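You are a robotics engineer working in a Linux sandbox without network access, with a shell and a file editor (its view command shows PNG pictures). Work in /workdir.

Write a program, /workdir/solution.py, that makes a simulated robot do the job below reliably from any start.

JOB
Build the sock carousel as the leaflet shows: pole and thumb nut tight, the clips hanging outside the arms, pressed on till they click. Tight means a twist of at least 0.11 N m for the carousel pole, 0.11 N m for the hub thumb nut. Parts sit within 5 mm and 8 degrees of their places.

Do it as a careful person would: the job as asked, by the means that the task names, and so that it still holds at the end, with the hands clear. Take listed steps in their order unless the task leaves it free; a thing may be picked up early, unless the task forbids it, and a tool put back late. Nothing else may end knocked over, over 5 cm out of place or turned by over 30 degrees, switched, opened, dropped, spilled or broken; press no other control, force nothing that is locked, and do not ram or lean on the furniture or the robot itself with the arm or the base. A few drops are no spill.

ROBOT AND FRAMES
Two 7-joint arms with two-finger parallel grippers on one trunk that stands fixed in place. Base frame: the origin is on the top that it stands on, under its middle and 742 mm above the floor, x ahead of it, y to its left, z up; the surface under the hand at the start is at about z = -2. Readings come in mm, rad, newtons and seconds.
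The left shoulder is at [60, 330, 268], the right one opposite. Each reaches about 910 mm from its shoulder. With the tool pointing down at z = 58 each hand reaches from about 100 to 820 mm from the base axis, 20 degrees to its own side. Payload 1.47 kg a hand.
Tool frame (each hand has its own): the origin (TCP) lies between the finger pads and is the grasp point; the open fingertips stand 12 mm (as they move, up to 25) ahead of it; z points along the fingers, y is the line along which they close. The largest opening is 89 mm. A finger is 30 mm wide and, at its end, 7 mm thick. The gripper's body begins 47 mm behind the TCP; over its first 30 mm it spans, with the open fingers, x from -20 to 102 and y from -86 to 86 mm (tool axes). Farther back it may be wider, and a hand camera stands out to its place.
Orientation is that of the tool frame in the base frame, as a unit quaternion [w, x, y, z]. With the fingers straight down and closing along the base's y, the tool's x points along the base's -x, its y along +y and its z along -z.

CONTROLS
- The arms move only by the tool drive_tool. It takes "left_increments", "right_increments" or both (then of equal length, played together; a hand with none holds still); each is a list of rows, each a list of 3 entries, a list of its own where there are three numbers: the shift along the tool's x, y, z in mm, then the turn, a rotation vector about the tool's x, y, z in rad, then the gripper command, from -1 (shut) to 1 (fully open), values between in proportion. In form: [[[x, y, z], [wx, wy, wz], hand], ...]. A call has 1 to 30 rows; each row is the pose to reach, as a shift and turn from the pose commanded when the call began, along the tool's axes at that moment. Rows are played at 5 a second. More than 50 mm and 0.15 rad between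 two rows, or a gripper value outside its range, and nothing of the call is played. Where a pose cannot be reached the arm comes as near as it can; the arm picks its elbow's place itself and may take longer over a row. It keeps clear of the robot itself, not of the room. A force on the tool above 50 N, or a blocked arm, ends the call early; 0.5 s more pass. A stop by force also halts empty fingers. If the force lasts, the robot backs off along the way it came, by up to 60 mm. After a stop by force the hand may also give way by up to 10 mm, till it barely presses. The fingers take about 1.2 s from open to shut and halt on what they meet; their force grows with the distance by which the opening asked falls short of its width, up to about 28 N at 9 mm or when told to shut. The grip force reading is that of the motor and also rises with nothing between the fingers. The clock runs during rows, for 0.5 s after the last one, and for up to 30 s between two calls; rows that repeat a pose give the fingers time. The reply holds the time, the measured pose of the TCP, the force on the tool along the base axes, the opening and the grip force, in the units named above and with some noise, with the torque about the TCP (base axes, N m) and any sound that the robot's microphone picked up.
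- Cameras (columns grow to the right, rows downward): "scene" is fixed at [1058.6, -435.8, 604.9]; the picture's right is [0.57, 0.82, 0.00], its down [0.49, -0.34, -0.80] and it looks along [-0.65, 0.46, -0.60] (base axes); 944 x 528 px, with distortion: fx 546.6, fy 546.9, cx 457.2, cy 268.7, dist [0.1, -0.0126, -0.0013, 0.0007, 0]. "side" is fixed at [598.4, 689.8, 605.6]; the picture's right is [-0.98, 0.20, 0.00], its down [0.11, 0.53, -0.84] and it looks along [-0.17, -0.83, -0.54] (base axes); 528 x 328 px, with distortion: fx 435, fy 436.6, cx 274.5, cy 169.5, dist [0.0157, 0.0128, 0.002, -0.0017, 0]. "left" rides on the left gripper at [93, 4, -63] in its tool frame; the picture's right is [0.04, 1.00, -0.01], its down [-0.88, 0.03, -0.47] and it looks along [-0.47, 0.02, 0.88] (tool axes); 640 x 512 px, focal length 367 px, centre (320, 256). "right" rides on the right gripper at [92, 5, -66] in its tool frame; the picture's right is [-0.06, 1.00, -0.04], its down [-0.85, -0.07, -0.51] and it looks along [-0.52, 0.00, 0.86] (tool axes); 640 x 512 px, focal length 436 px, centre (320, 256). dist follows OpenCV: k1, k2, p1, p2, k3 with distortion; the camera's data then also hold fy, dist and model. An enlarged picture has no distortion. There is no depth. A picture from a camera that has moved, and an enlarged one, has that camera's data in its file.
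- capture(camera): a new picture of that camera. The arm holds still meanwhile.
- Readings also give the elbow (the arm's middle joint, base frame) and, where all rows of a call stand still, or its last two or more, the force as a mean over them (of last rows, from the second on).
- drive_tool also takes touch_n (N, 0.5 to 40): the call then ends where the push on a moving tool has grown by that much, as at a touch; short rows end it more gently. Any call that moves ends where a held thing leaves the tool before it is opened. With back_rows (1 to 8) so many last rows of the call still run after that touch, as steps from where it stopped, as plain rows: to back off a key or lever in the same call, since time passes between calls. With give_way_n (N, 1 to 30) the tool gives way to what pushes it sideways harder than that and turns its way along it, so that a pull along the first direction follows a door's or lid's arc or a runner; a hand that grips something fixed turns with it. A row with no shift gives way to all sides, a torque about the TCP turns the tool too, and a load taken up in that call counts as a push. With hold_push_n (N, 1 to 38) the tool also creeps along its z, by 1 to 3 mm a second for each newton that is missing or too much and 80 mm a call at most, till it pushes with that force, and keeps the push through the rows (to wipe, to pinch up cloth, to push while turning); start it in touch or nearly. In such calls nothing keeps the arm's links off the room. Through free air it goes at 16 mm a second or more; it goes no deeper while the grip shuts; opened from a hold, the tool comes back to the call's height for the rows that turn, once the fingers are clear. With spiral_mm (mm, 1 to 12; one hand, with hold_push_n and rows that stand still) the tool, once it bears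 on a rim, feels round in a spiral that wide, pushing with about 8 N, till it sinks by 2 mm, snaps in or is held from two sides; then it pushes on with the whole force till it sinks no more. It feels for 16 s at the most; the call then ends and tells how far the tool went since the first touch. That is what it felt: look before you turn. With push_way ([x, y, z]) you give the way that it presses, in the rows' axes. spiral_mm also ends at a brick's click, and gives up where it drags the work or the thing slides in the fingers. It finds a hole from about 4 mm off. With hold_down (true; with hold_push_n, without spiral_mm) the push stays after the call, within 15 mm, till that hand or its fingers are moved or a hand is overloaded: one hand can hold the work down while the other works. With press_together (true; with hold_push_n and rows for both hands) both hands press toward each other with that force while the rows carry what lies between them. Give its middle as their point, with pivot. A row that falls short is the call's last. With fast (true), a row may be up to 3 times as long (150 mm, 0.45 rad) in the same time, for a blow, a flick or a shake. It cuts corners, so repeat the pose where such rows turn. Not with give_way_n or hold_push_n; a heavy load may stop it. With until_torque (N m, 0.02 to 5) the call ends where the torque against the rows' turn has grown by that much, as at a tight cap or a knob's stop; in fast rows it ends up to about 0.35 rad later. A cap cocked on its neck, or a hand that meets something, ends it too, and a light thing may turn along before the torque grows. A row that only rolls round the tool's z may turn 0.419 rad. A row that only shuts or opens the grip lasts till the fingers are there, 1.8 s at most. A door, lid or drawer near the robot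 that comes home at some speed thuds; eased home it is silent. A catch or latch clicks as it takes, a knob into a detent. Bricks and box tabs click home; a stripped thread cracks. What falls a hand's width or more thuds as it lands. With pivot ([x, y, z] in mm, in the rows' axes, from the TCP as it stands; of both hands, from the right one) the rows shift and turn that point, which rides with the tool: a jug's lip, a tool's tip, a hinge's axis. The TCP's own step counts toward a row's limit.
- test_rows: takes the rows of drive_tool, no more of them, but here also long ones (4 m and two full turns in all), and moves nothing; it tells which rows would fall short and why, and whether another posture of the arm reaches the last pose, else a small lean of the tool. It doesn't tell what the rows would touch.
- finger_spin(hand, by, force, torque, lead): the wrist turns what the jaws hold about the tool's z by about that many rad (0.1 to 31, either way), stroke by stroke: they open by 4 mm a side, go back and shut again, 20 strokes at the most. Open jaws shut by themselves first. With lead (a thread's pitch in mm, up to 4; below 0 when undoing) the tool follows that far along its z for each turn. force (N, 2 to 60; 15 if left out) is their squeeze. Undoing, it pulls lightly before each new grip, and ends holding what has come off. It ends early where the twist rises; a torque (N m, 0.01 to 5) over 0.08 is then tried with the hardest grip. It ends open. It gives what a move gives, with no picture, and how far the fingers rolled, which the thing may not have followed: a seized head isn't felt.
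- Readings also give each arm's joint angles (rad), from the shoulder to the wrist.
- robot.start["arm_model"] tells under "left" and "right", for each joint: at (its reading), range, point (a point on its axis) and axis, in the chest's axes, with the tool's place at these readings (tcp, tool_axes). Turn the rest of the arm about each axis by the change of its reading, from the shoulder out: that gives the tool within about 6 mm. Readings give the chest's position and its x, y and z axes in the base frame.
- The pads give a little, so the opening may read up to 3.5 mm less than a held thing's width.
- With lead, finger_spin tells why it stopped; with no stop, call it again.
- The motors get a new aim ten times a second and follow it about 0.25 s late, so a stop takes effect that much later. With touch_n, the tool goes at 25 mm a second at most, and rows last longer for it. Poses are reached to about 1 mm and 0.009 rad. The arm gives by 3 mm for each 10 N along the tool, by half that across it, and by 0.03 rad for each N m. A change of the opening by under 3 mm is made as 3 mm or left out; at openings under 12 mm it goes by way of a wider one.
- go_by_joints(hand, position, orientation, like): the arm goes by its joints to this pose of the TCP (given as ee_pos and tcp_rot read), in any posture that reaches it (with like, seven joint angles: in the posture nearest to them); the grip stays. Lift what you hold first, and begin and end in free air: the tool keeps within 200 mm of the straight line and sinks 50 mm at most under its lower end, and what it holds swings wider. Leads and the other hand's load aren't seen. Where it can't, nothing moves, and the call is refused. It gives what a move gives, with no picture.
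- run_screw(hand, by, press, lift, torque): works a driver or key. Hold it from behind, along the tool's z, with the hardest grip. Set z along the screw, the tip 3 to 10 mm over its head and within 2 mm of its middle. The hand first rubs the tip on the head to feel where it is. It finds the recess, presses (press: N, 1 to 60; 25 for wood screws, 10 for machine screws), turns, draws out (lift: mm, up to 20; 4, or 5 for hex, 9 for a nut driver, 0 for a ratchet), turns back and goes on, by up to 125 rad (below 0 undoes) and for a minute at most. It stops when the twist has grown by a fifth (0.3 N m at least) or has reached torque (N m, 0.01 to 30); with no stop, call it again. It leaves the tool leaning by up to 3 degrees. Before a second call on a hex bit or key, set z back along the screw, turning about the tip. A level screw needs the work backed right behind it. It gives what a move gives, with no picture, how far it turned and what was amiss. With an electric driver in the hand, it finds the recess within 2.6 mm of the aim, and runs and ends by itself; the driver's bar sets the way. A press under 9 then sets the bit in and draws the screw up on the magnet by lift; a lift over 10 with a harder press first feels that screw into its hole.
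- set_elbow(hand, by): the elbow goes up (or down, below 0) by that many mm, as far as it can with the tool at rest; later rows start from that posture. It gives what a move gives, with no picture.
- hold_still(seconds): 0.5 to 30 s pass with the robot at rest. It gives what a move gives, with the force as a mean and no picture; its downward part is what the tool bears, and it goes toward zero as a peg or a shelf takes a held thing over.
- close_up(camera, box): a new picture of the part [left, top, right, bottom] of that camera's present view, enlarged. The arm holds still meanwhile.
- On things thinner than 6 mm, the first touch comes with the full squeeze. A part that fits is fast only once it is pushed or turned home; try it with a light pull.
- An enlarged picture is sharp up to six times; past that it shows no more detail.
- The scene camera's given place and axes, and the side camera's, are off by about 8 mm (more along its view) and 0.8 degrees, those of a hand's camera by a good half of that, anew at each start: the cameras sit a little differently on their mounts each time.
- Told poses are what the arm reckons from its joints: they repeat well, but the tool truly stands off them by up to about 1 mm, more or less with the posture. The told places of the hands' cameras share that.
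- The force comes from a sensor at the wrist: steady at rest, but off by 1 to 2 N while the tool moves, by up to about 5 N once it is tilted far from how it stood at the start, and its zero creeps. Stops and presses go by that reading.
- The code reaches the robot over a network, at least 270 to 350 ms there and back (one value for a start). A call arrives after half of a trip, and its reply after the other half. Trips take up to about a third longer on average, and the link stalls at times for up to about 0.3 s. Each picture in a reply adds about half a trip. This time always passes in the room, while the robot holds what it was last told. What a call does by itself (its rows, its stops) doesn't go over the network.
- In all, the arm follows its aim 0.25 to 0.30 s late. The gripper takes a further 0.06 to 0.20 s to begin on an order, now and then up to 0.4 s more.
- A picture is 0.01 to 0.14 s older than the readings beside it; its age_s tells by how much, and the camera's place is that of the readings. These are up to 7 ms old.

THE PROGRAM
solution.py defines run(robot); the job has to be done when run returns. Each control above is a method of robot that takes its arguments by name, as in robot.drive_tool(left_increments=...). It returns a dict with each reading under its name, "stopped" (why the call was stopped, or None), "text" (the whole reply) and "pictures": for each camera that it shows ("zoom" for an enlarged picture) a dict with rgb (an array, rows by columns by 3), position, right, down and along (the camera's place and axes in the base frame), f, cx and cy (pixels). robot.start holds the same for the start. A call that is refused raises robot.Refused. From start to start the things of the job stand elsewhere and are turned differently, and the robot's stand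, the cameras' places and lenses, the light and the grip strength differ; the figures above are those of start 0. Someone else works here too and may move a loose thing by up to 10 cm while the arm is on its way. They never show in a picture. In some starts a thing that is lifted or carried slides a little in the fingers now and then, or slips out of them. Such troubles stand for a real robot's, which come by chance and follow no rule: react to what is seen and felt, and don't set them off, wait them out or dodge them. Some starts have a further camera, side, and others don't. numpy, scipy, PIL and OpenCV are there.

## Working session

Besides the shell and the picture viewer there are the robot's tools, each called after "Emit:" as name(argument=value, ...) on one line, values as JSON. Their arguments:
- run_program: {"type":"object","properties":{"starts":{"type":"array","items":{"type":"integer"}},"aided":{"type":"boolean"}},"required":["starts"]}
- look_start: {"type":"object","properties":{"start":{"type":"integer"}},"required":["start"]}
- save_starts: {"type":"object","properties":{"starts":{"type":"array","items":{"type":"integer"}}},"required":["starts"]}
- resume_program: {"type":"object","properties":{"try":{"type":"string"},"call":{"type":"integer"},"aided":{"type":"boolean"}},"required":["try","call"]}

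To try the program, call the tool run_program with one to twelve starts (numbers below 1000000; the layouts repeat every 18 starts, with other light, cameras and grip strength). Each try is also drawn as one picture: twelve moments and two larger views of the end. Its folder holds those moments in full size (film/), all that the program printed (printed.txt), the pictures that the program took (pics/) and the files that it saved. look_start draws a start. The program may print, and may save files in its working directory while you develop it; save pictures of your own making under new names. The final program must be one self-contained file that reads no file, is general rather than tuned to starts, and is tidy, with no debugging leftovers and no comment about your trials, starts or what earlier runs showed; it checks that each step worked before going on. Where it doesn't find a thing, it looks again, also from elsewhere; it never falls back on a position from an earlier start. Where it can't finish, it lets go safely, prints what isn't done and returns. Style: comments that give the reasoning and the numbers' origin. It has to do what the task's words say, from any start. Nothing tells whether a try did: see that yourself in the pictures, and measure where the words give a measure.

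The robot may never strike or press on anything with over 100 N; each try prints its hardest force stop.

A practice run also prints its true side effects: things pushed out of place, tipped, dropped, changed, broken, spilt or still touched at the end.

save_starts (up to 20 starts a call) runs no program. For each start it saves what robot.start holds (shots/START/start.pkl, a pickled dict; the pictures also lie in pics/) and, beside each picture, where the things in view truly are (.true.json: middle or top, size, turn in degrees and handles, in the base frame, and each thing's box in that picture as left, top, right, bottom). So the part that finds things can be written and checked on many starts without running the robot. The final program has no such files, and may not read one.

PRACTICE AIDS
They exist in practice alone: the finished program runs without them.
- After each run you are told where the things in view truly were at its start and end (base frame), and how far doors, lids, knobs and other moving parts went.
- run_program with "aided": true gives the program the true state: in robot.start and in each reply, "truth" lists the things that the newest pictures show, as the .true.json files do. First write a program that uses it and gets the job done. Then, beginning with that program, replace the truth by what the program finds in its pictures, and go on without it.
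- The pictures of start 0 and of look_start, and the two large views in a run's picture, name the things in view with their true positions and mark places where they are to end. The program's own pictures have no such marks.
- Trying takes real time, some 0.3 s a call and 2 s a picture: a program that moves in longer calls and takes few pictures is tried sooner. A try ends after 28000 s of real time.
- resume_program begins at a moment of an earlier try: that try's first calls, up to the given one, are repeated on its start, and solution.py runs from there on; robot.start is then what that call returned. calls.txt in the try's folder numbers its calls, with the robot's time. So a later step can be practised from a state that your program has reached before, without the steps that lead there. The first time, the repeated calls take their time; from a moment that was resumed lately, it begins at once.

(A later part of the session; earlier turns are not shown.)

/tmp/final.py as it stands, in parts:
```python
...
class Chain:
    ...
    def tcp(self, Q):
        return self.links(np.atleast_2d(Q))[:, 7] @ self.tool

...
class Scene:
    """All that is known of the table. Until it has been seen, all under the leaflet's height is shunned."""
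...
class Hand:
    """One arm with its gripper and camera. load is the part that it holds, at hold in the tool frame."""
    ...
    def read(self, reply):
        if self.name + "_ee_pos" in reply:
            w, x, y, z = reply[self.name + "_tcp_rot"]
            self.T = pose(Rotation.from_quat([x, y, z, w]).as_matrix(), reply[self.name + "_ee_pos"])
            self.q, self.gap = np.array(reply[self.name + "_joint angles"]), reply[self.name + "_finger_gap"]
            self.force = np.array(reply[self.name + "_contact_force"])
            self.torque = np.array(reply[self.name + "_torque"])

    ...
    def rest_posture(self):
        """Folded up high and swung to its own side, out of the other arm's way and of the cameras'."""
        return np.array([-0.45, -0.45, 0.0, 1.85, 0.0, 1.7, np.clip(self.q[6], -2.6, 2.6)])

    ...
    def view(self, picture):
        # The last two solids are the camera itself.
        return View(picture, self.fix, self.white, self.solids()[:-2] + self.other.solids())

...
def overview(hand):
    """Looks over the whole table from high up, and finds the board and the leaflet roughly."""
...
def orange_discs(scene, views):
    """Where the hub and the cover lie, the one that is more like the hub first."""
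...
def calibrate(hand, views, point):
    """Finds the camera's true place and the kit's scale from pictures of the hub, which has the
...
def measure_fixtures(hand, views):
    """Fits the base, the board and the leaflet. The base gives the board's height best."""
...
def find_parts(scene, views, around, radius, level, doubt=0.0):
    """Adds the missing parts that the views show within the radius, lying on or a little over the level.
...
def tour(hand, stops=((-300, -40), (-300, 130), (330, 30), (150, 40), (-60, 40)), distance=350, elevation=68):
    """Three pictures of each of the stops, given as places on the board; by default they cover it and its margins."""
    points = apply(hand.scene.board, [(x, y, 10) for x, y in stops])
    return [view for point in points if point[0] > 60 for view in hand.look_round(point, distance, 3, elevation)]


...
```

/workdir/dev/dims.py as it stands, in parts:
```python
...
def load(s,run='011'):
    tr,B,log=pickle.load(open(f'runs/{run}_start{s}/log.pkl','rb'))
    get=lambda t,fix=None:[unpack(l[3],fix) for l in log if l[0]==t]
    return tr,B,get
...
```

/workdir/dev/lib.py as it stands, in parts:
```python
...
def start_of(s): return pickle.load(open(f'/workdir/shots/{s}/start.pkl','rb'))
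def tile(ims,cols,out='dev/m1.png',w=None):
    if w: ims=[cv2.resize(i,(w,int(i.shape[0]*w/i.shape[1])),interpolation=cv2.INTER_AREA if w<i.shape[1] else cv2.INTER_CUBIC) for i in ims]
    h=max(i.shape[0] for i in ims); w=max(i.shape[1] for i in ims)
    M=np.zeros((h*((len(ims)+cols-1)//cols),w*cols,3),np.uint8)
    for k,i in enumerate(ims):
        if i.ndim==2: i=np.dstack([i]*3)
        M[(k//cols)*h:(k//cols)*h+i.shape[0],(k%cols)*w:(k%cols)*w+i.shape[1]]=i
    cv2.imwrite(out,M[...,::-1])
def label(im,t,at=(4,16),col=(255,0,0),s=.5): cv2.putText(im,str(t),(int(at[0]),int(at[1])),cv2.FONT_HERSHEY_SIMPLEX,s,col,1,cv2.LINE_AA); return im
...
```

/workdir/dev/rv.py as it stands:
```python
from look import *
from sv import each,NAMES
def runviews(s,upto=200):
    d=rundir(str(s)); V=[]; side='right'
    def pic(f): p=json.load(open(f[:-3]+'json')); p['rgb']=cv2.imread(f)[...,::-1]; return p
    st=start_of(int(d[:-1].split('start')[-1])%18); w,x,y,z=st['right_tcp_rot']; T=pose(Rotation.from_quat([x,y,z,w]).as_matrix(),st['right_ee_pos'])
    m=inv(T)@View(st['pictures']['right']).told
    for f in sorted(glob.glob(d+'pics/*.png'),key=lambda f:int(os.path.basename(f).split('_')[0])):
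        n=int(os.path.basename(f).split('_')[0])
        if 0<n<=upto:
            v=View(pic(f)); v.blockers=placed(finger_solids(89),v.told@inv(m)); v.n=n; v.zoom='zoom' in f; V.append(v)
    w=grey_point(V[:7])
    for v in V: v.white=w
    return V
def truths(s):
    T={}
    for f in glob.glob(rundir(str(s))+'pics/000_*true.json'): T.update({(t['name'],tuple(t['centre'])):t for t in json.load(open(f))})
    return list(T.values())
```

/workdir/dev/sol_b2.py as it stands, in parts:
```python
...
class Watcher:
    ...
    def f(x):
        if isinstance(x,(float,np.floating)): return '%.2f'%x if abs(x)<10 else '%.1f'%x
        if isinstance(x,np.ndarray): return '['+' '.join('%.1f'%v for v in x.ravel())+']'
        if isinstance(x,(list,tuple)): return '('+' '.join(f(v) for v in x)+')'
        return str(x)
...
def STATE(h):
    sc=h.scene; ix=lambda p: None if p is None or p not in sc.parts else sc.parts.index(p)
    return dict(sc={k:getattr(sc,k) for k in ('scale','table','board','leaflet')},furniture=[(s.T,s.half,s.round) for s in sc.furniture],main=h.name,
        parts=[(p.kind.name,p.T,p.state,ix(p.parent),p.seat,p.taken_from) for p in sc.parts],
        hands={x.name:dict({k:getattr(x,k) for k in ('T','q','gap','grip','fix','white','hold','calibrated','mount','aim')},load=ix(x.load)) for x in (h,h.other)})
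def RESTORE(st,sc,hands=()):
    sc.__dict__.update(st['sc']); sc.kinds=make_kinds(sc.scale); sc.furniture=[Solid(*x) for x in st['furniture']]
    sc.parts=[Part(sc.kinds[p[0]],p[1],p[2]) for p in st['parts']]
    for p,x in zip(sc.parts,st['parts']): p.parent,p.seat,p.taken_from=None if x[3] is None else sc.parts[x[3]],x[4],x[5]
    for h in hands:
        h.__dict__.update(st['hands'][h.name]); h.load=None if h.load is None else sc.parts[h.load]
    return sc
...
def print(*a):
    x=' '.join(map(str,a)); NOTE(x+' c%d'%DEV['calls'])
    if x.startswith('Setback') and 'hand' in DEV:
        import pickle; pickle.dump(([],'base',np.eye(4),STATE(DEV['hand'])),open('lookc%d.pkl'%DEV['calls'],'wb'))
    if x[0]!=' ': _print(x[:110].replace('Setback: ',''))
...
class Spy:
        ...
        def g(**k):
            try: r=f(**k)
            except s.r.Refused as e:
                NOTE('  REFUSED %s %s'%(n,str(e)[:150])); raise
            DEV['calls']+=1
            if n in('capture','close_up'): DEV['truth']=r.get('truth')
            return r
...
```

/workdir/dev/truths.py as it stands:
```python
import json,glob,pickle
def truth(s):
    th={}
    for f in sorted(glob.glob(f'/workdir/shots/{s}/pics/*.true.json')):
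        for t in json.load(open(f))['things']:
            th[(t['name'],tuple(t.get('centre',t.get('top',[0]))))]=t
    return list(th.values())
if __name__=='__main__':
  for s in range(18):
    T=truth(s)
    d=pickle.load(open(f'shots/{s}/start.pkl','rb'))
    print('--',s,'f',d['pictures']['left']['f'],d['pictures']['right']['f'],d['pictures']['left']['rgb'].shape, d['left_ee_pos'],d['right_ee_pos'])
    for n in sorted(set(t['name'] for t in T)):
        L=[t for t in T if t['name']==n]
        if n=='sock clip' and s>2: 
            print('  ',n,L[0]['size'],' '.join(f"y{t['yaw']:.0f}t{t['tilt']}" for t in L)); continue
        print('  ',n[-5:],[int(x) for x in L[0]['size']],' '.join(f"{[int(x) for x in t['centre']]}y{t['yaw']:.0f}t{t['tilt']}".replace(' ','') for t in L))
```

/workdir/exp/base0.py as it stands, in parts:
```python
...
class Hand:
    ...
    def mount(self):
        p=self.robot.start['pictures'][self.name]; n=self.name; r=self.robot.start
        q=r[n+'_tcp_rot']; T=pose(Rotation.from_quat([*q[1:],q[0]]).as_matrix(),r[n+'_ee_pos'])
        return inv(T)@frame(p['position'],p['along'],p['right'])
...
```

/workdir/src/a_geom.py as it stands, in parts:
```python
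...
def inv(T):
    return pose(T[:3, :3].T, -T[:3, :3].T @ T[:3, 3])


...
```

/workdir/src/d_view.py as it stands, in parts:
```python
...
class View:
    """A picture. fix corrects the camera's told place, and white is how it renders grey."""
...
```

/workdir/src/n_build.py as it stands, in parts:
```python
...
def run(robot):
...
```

View /workdir/runs/041_start176/film.png

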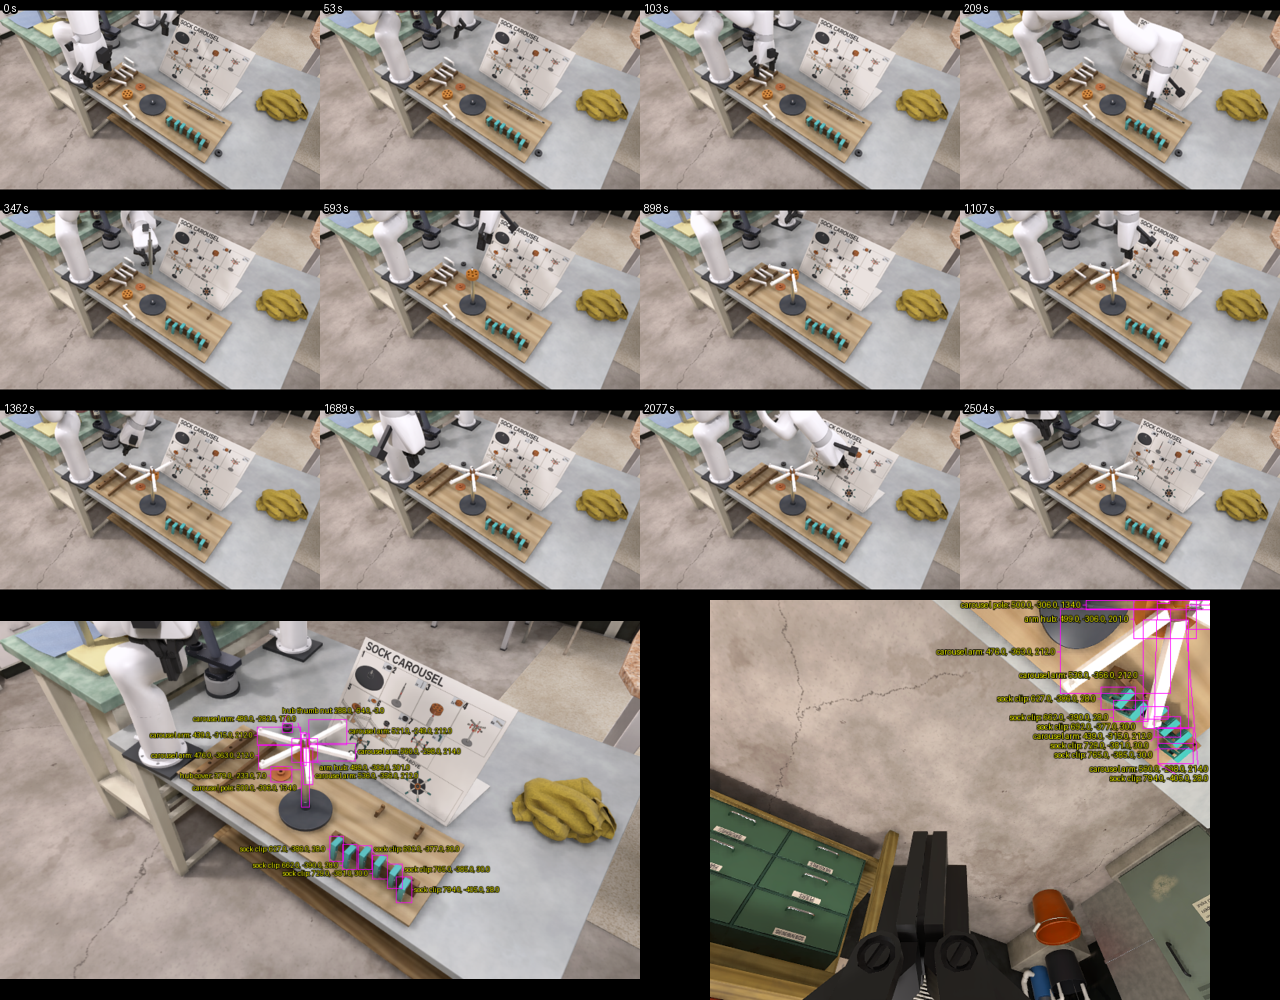

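View /workdir/runs/041_start173/film.png

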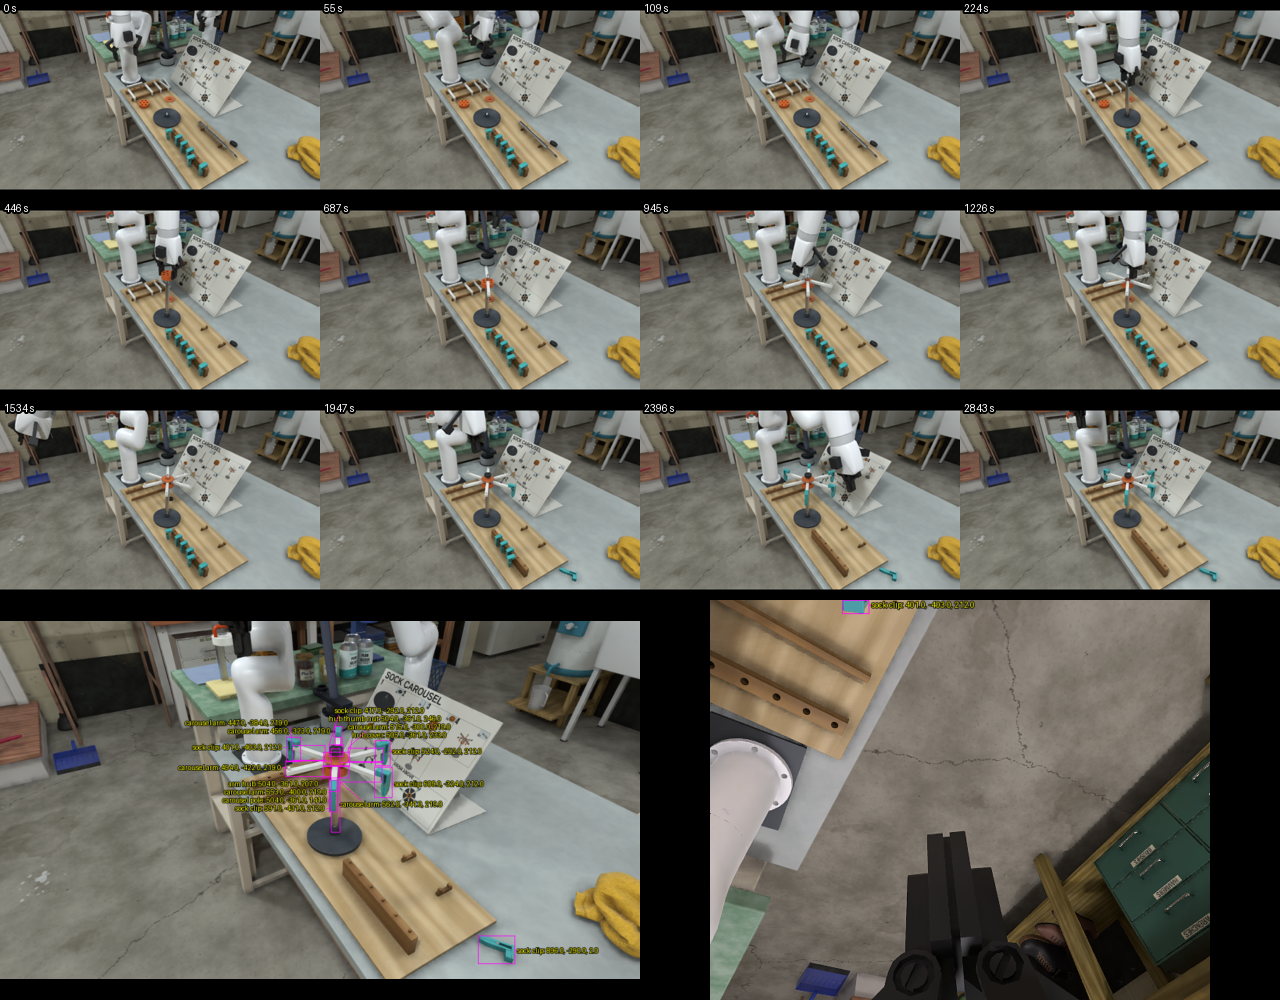

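```bash
cd /workdir && cat > dev/replay.py <<'EOF'
from lib import *
import lib
def pics(run):
    return sorted((int(os.path.basename(f).split('_')[0]),f) for f in glob.glob(f'/workdir/runs/{run}/pics/*.png') if not os.path.basename(f).startswith('000'))
def pic(f): return dict(json.load(open(f[:-3]+'json')),rgb=cv2.imread(f)[...,::-1].copy())
def hands(run):
    class R:
        start=dict(start_of(int(run.split('start')[1])%18))
        class Refused(Exception): pass
    R.start['pictures']={k:pic(f'/workdir/runs/{run}/pics/000_{k}.png') for k in ('left','right')}
    sc=Scene(); H=[Hand(R,k,sc) for k in ('right','left')]; H[0].other,H[1].other=H[::-1]
    for h in H:
        h.q=h.rest_posture(); h.T=h.chain.tcp(h.q)[0]
    return H[0]
def view_of(h,f):
    p=pic(f); h.T=View(p).told@inv(h.mount); return h.view(p)
def rebuild(run):
    h=hands(run); fn=f'/tmp/rb_{run}.pkl'
    if os.path.exists(fn):
        RESTORE(pickle.load(open(fn,'rb')),h.scene,[h,h.other]); return h
    P=pics(run)
    def look_round(point,distance,count,elevation=65,radius=None,without=(),roll=False):
        out=[]
        for _ in range(count):
            if ('zoom' in P[0][1])==(radius is not None): out.append(view_of(h,P.pop(0)[1]))
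        return out
    h.look_round=look_round; sc=h.scene
    views=overview(h); views+=tour(h)
    assert calibrate(h,views,orange_discs(sc,views)[0])
    measure_fixtures(h,views); find_parts(sc,views,sc.board[:3,3],500,sc.table)
    del h.look_round; pickle.dump(STATE(h),open(fn,'wb')); return h
if __name__=='__main__':
    cv2.setNumThreads(1); t=time.time(); h=rebuild(sys.argv[1]); print(h.mount[:3,3],h.scene.scale,time.time()-t)
    for p in h.scene.parts: print(p.kind.name,p.middle)
EOF
(timeout 300 ./py dev/replay.py 041_start175 > /tmp/r175.txt 2>&1; timeout 300 ./py dev/replay.py 041_start173 > /tmp/r173.txt 2>&1 ) &
(timeout 300 ./py dev/replay.py 041_start176 > /tmp/r176.txt 2>&1) &
awk '$2>1290 && $2<1520 {printf "%s:%s ", $1, substr($4,1,2)}' runs/041_start176/calls.txt; echo; cat py
```

```text
703:go 704:ca 705:go 706:ca 707:go 708:ca 709:go 710:ca 711:go 712:ca 713:go 714:ca 715:go 716:ca 717:go 718:cl 719:go 720:cl 721:go 722:cl 723:dr 724:go 725:go 726:go 727:cl 728:dr 729:dr 730:dr 731:dr 732:dr 733:cl 734:go 735:go 736:go 737:dr 738:cl 739:cl 740:dr 741:cl 742:cl 743:dr 744:dr 745:dr 746:dr 747:dr 748:dr 749:dr 750:dr 751:dr 752:dr 753:dr 754:dr 755:dr 756:dr 757:dr 758:go 759:go 760:go 761:go 762:dr 763:dr 764:dr 765:dr 766:dr 767:dr 768:dr 769:dr 770:dr 771:dr 772:dr 773:dr 774:dr 775:dr 776:dr 777:dr 778:dr 779:dr 780:dr 781:go 782:cl 783:go 784:cl 785:go 786:cl 787:cl 788:go 789:ca 790:go 791:ca 792:go 793:ca 794:go 795:ca 796:go 797:ca 798:go 799:ca 800:go 801:ca 802:go 803:ca 804:go 805:ca 806:go 807:ca 808:go 809:ca 810:go 811:ca 812:go 813:ca 
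#!/bin/sh
export OMP_NUM_THREADS=1 OPENBLAS_NUM_THREADS=1 PYTHONPATH=/workdir/dev:$PYTHONPATH PYTHONDONTWRITEBYTECODE=1
exec python3 "$@"
```

```bash
cd /workdir && cat > dev/pm.py <<'EOF'
from replay import *
run=sys.argv[1]; P=dict(pics(run)); ns=[int(a) for a in sys.argv[3:]]
tile([label(cv2.imread(P[n])[...,::-1].copy(),n,(4,30),s=1) for n in ns],int(sys.argv[2]),w=1500//int(sys.argv[2]))
EOF
./py dev/pm.py 041_start176 4 722 733 738 739 741 742 782 784 786 787; awk '$1>812 {printf "%s:%s ", $1, substr($4,1,2)}' runs/041_start176/calls.txt | tr ' ' '\n' | grep -v ':go' | tr '\n' ' ' | sed 's/ [0-9]*:ca/./g; s/ [0-9]*:dr/-/g; s/:cl//g'
```

```text
813:ca............................... 886 888 890 892 894 896 897 900 903 905 907 909 911 912 915 918 920 922 924 926 927 930 932 934 936 938 940 941 943 945 947 949 951 953 954 956 958 960------ 971 973 975 976 978 980 982------ 993 995 997 998 1000 1002 1004------ 1015 1017 1019 1020 1022 1024 1026----- 1043 1045 1047 1048 1050 1052 1054 1056 1058 1060 1061............................................ 1159 1161 1163 1165 1167 1169 1170................................................ Traceback (most recent call last):
  File "/workdir/dev/pm.py", line 3, in <module>
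    tile([label(cv2.imread(P[n])[...,::-1].copy(),n,(4,30),s=1) for n in ns],int(sys.argv[2]),w=1500//int(sys.argv[2]))
                           ~^^^
KeyError: 738
```

View /workdir/dev/m1.png

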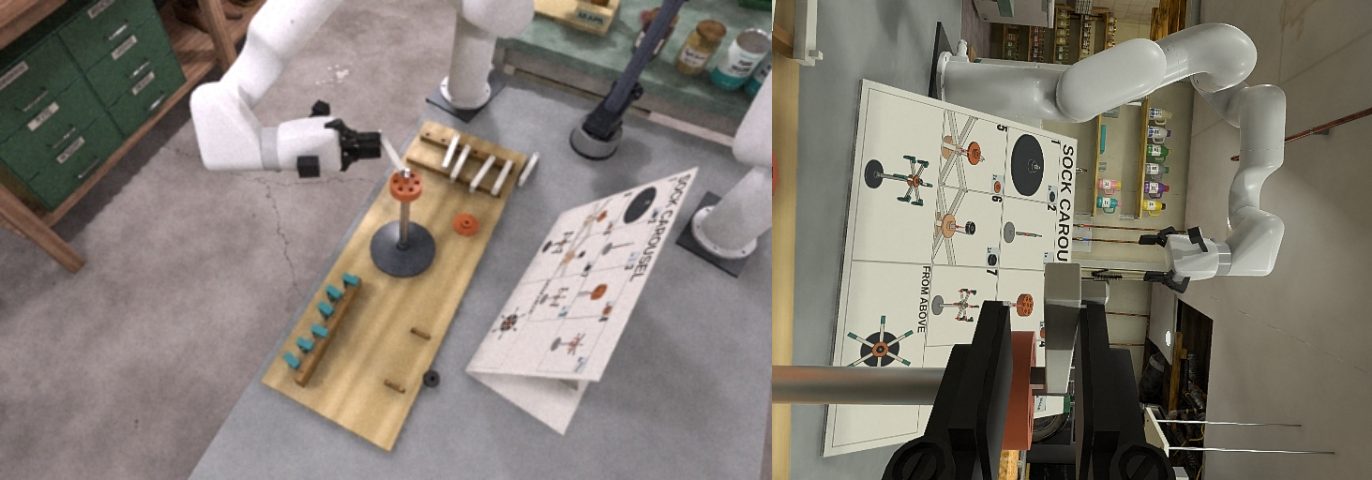

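```bash
cd /workdir && cat >> dev/lib.py <<'EOF'
def by_call(run):
    F=[f for _,f in sorted((int(os.path.basename(f).split('_')[0]),f) for f in glob.glob(f'/workdir/runs/{run}/pics/*.png') if not os.path.basename(f).startswith('000'))]
    C=[int(l.split()[0]) for l in open(f'/workdir/runs/{run}/calls.txt') if l.split()[-1] in('capture','close_up')]
    if len(F)!=len(C): print('mismatch',len(F),len(C))
    return dict(zip(C,F))
EOF
sed -i 's/P=dict(pics(run))/P=by_call(run)/' dev/pm.py; ./py dev/pm.py 041_start176 4 722 733 738 739 741 742 782 784 786 787 886 888; cat /tmp/r17*.txt | cut -c1-200
```

```text
(no output)
```

View /workdir/dev/m1.png

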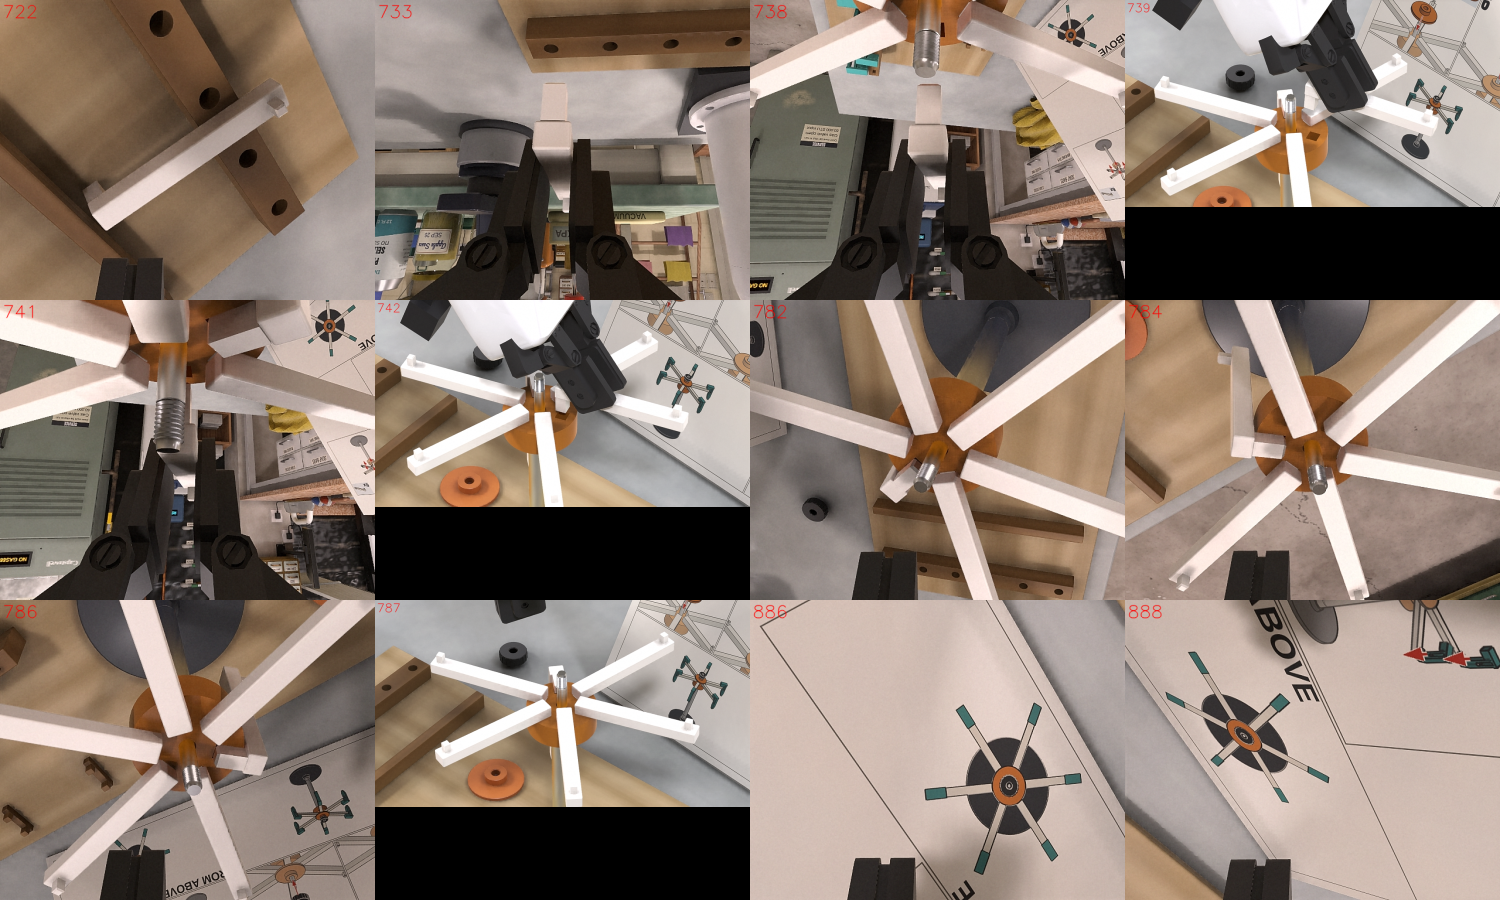

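```bash
cd /workdir && sed -n '740,781p' runs/041_start176/calls.txt | awk '{printf "%s:%.1f ", $1, $2-p; p=$2}'; echo; cat > /tmp/z.py <<'EOF'
from replay import *
P=by_call('041_start176')
ims=[]
for n,(x,y) in ((738,(.5,.45)),(739,(.5,.55)),(741,(.48,.45)),(742,(.5,.5))):
    im=cv2.imread(P[n])[...,::-1]; h,w=im.shape[:2]; r=150
    ims.append(cv2.resize(im[int(y*h)-r:int(y*h)+r,int(x*w)-r:int(x*w)+r],(560,560),interpolation=cv2.INTER_CUBIC))
tile(ims,2)
h=hands('041_start176')
for n in (727,733,738,741): print(n,(View(pic(P[n])).told@inv(h.mount))[:3].ravel())
EOF
./py /tmp/z.py;  cat /tmp/r17*.txt | cut -c1-200; ps aux | grep replay | head -3
```

```text
740:1403.6 741:0.3 742:0.4 743:2.3 744:1.1 745:1.1 746:1.0 747:1.1 748:1.0 749:1.1 750:1.1 751:1.0 752:1.1 753:1.1 754:1.0 755:1.5 756:1.3 757:1.6 758:1.5 759:1.5 760:1.8 761:2.6 762:1.7 763:1.4 764:1.1 765:1.1 766:1.1 767:1.0 768:1.1 769:1.1 770:1.0 771:1.1 772:1.0 773:1.1 774:1.1 775:1.0 776:1.1 777:1.0 778:1.1 779:2.0 780:1.7 781:1.5 
727 [   0.82   -0.19   -0.54  296.79   -0.15   -0.98    0.11 -240.34   -0.55   -0.01   -0.83   72.64]
733 [   0.82   -0.2    -0.53  280.62   -0.16   -0.98    0.12 -184.94   -0.54   -0.01   -0.84  120.18]
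738 [  -0.85   -0.14    0.5   522.     -0.13    0.99    0.07 -297.88   -0.51   -0.     -0.86  274.8 ]
741 [  -0.81   -0.14    0.57  520.63   -0.11    0.99    0.08 -297.36   -0.58   -0.     -0.82  253.18]
agent    15475  0.0  0.0   7696  3268 ?        S    18:13   0:00 timeout 300 ./py dev/replay.py 041_start176
agent    15476  0.0  0.0   7696  3292 ?        S    18:13   0:00 timeout 300 ./py dev/replay.py 041_start175
```

View /workdir/dev/m1.png

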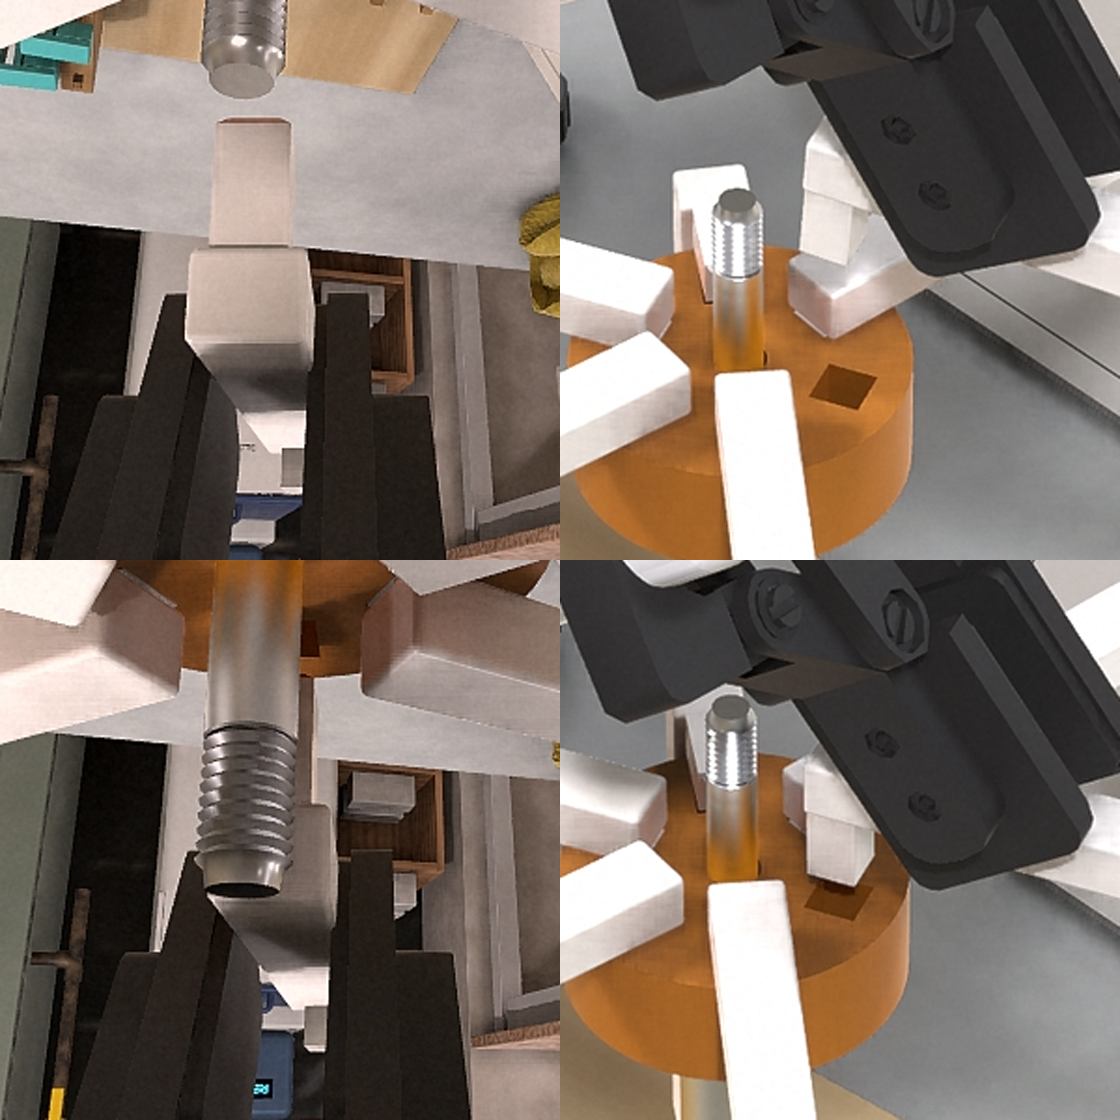

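```bash
cd /workdir && awk '$1>500 && $1<722 {printf "%s:%s ", $1, substr($4,1,2)}' runs/041_start176/calls.txt | tr ' ' '\n' | grep -v ':go' | tr '\n' ' ' | sed 's/ [0-9]*:ca/./g; s/ [0-9]*:dr/-/g; s/:cl//g'
```

```text
501:dr----------------------------- 533 535 537 538 541 545 549- 552----- 558- 562 563- 565 566-------------------------------- 601 603 605 607 609 611 612................................................ 718 720 
```

```bash
cd /workdir && sed -n '563,600p' runs/041_start176/calls.txt | awk '{printf "%s%s:%.1f ", $1,substr($4,1,1), $2-p; p=$2}'; echo; ./py dev/pm.py 041_start176 3 549 552 558 562 563 565 566 601 603; cat > /tmp/z.py <<'EOF'
from replay import *
P=by_call('041_start176')
h=hands('041_start176')
for n in (552,558,562,565): print(n,(View(pic(P[n])).told@inv(h.mount))[:3].ravel())
EOF
./py /tmp/z.py; cat /tmp/r17*.txt | cut -c1-200
```

```text
563c:1034.1 564d:2.5 565c:0.2 566c:0.5 567d:2.2 568d:1.1 569d:1.1 570d:1.0 571d:1.1 572d:1.0 573d:1.1 574d:1.1 575d:1.2 576d:1.5 577d:1.7 578g:4.4 579d:1.4 580d:1.5 581d:1.1 582d:1.1 583d:1.0 584d:1.1 585d:1.1 586d:1.1 587d:1.0 588d:1.1 589d:1.1 590d:1.0 591d:1.1 592d:1.1 593d:1.0 594d:1.1 595d:1.1 596d:1.0 597d:1.1 598d:2.0 599d:1.7 600g:1.5 
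552 [   0.91    0.16   -0.37  300.39    0.15   -0.99   -0.06 -276.9    -0.38   -0.     -0.93   79.31]
558 [   0.91    0.16   -0.37  296.49    0.15   -0.99   -0.06 -182.21   -0.38    0.     -0.93  122.14]
562 [   0.58   -0.78   -0.23  467.91   -0.72   -0.62    0.29 -275.47   -0.38   -0.     -0.93  276.52]
565 [   0.58   -0.78   -0.22  468.49   -0.73   -0.62    0.27 -276.18   -0.35    0.     -0.94  260.92]
```

View /workdir/dev/m1.png

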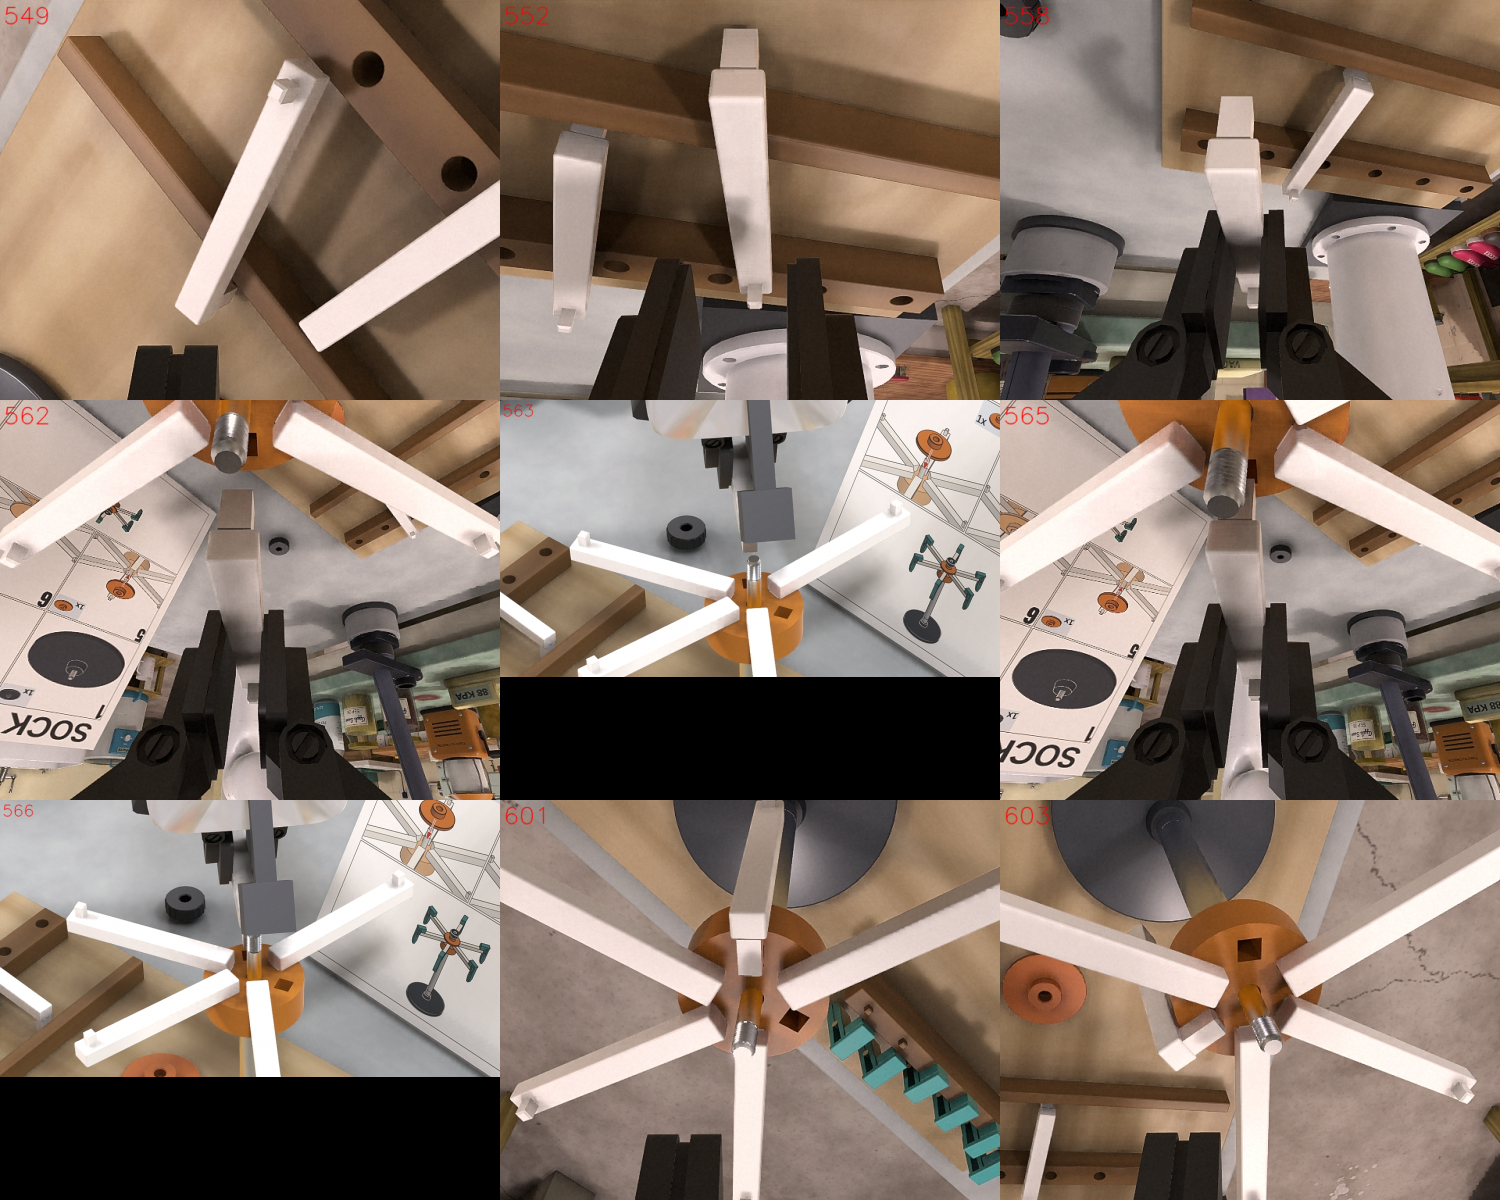

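```bash
cd /workdir && cat > /tmp/lev.py <<'EOF'
import re,glob,numpy as np
num=r'-?\d+\.?\d*'
rows=[]
for f in sorted(glob.glob('/workdir/runs/0[34][08]_start*/log.txt')):
    if '/030' in f: continue
    L=open(f).read().split('\n'); g=None
    for i,l in enumerate(L):
        if l.startswith('seize arm'):
            v=[float(x) for x in re.findall(num,l)]; p,z,x,w=np.array(v[1:4]),np.array(v[4:7]),np.array(v[7:10]),v[10]; g=(p+z*19)[0],abs(np.cross(z,x)[2])>.7,w
        if l.startswith('  set arm'):
            v=[float(x) for x in re.findall(num,l)]; H,F=v[0],v[3]
            first=None;fmax=[]
            for m in L[i+1:i+30]:
                if m.startswith('  pressed'): break
                if m.startswith('    . '):
                    u=[float(x) for x in re.findall(num,m[6:])]
                    if u[3]>1.5 and first is None: first=u[0]-8+1
                    if 9<u[0]<13: fmax.append(u[3])
            rows.append((g[1],g[0],f.split('start')[1][:3],H,F,first if first is not None else -9,max(fmax or [0])))
rows.sort()
for tb in (False,True):
  for lo,hi in ((-20,12),(12,22),(22,32),(32,42),(42,52),(52,120)):
    R=[r for r in rows if r[0]==tb and lo<=r[1]<hi]
    if R:
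        d=np.array([r[5]-r[3] for r in R]); print('topbottom' if tb else 'sides',lo,hi,len(R),'excess med %.1f max %.1f'%(np.median(d),d.max()))
        if lo>=22: print('    ',' '.join('%s:L%d,H%.0f,F%.0f,first%.0f,fit%.0f'%(r[2],r[1],r[3],r[4],r[5],r[6]) for r in R[:16]))
print(np.percentile([r[6] for r in rows],[5,25,50,75,95,100]))
EOF
./py /tmp/lev.py; cat /tmp/r17*.txt | cut -c1-200
```

```text
sides 12 22 41 excess med 0.8 max 2.6
sides 22 32 45 excess med 1.4 max 3.5
     154:L25,H7,F12,first8,fit17 172:L25,H7,F14,first8,fit18 140:L25,H7,F10,first8,fit10 148:L28,H6,F15,first9,fit20 167:L28,H7,F14,first8,fit17 148:L29,H7,F14,first8,fit19 165:L29,H6,F15,first9,fit21 145:L30,H7,F10,first10,fit14 152:L30,H6,F16,first8,fit24 152:L30,H6,F14,first9,fit21 148:L30,H7,F14,first8,fit22 140:L30,H6,F11,first6,fit12 153:L30,H6,F10,first7,fit10 153:L30,H7,F10,first8,fit12 168:L30,H7,F13,first8,fit14 145:L30,H0,F9,first2,fit0
sides 32 42 7 excess med 1.5 max 5.8
     147:L32,H5,F13,first9,fit20 162:L32,H6,F9,first8,fit10 142:L32,H6,F9,first7,fit10 159:L32,H7,F14,first8,fit14 142:L32,H7,F14,first6,fit13 139:L41,H1,F9,first7,fit7 157:L41,H6,F9,first11,fit18
sides 42 52 20 excess med 3.0 max 11.1
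     152:L42,H6,F11,first9,fit18 146:L43,H5,F10,first10,fit19 154:L43,H-0,F5,first11,fit0 172:L43,H6,F8,first11,fit16 167:L43,H7,F10,first10,fit24 159:L44,H7,F4,first11,fit0 170:L45,H5,F12,first9,fit16 164:L45,H6,F10,first7,fit14 169:L45,H5,F6,first10,fit9 152:L46,H7,F10,first8,fit13 153:L46,H0,F8,first0,fit0 156:L46,H7,F11,first9,fit18 156:L46,H7,F7,first8,fit11 157:L46,H7,F8,first8,fit9 169:L47,H7,F8,first7,fit8 140:L48,H6,F10,first8,fit14
sides 52 120 2 excess med 5.0 max 8.2
     169:L62,H6,F8,first8,fit12 145:L78,H-1,F6,first7,fit4
topbottom 32 42 16 excess med 1.8 max 3.0
     168:L33,H7,F13,first8,fit16 156:L35,H5,F14,first7,fit15 164:L35,H7,F12,first9,fit19 146:L36,H7,F12,first8,fit14 162:L36,H6,F15,first8,fit18 147:L36,H6,F13,first7,fit14 169:L36,H6,F13,first7,fit14 170:L36,H7,F10,first9,fit14 140:L36,H6,F10,first8,fit12 142:L37,H6,F10,first7,fit11 142:L37,H7,F13,first8,fit20 152:L37,H5,F12,first8,fit14 172:L37,H7,F14,first10,fit19 139:L37,H6,F12,first9,fit15 157:L37,H6,F14,first9,fit18 154:L37,H6,F9,first9,fit14
topbottom 42 52 1 excess med 2.9 max 2.9
     148:L49,H6,F9,first9,fit16
topbottom 52 120 6 excess med 3.6 max 4.8
     165:L52,H7,F8,first8,fit11 164:L52,H5,F6,first10,fit9 165:L54,H5,F12,first10,fit17 143:L54,H4,F9,first8,fit10 159:L69,H7,F10,first11,fit17 141:L69,H4,F10,first-9,fit1
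[ 1.065 11.925 15.25  18.1   21.205 24.4  ]
```

```bash
cd /workdir && cp -r src dev/src_bak9 && for i in $(seq 40); do [ -s /tmp/r175.txt ] && break; sleep 2; done; cat /tmp/r175.txt | cut -c1-250; cat dev/sub.py | head -20; cat dev/t_first.py | cut -c1-220
```

```text
alone 8 (0.92 0.93 0.93 0.93 0.97 0.96 0.96 0.96)
cal 8 0.91 [-1.7 0.6 2.5] pole 215.2
base 0.88 [512.3 -249.4 4.8]
refine [-0.4 0.1 -0.3] 0.00 0.11 -0.09 [-0.0 -0.1 -0.7 0.1 -0.1 0.3 0.0 0.0 0.2]
board 0.54 0.90 0.97
found cover 0.88 [374.5 -156.4 10.5] 1.00
found nut 0.88 [905.7 -358.0 2.0] 0.98
found pole 0.56 [732.0 -144.8 21.0] -0.01
found arm 0.72 [277.6 -178.8 23.8] 1.00
found arm 0.70 [278.4 -215.2 24.4] 1.00
found arm 0.73 [176.9 -312.5 8.4] 1.00
found arm 0.64 [271.8 -141.2 23.1] 1.00
found arm 0.64 [178.5 -139.9 11.4] -0.05
found clip 0.72 [786.5 -311.9 33.9] 0.99
found clip 0.68 [685.2 -305.6 38.0] 0.98
found clip 0.66 [839.3 -297.3 35.1] 0.99
found clip 0.66 [727.4 -304.3 40.3] 0.97
found clip 0.57 [646.3 -307.8 34.9] 0.99
found clip 0.54 [754.4 -307.5 36.0] 1.00
[  71.     16.9  -100.57] 0.9650341354555003 81.90821647644043
hub [ 372.39 -312.54   14.59]
base [ 512.46 -249.49   24.31]
cover [ 374.54 -156.39   10.49]
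nut [ 905.71 -357.97    1.96]
pole [ 732.   -144.82   21.02]
arm [ 277.58 -178.76   23.76]
arm [ 278.44 -215.2    24.45]
arm [ 176.93 -312.47    8.44]
arm [ 271.76 -141.19   23.14]
arm [ 178.45 -139.9    11.4 ]
clip [ 786.49 -311.89   33.94]
clip [ 685.22 -305.58   37.96]
clip [ 839.34 -297.26   35.12]
clip [ 727.42 -304.3    40.35]
clip [ 646.3  -307.82   34.88]
clip [ 754.39 -307.54   35.98]
def sub(f,a,b,n=1):
    import glob
    f,=glob.glob(f'/workdir/src/{f}*') if '/' not in f else [f]
    s=open(f).read(); assert s.count(a)>=1,(f,a); open(f,'w').write(s.replace(a,b) if n==0 else s.replace(a,b,n))
def redo(f,a,z,b):
    """replace from marker a up to (not including) marker z"""
    import glob
    f,=glob.glob(f'/workdir/src/{f}*') if '/' not in f else [f]
    s=open(f).read(); i=s.index(a); j=s.index(z,i+1) if z else len(s); open(f,'w').write(s[:i]+b+s[j:])
# first grasp for the arms nearest to the stands, with the carousel built up to the hub
from rv import *
def f(s):
    V,p,T,sc,R,L=look(str(s),1,True); base=sc.having('base')[0]
    for n in('pole','hub'):
        x=sc.having(n)[0]; (x.parent,x.seat)=free_seats(sc,x.kind)[0][0]; x.T=x.parent.T@x.seat; x.state='fitted'
    for h in (R,L): note(h.name[0],'%.0f'%h.clearance(h.rest_posture(),sc.solids(),other=h.other.whole_body(h.other.rest_posture()))[0])
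    for a in sorted(sc.having('arm'),key=lambda a:-a.middle[0]):
        if a.middle[0]<235:
            try: st=first_grasp(R,a); note(a.middle[:2].astype(int).tolist(),st.hand.name[0],'%.1f'%st.cost,'x%d'%(lambda b:(b[:,0]-b[:,3]).min())(st.hand.chain.balls(st.q)[0]))
            except Trouble as t: note(a.middle,'NONE')
        sc.parts.remove(a)
each(f)
```

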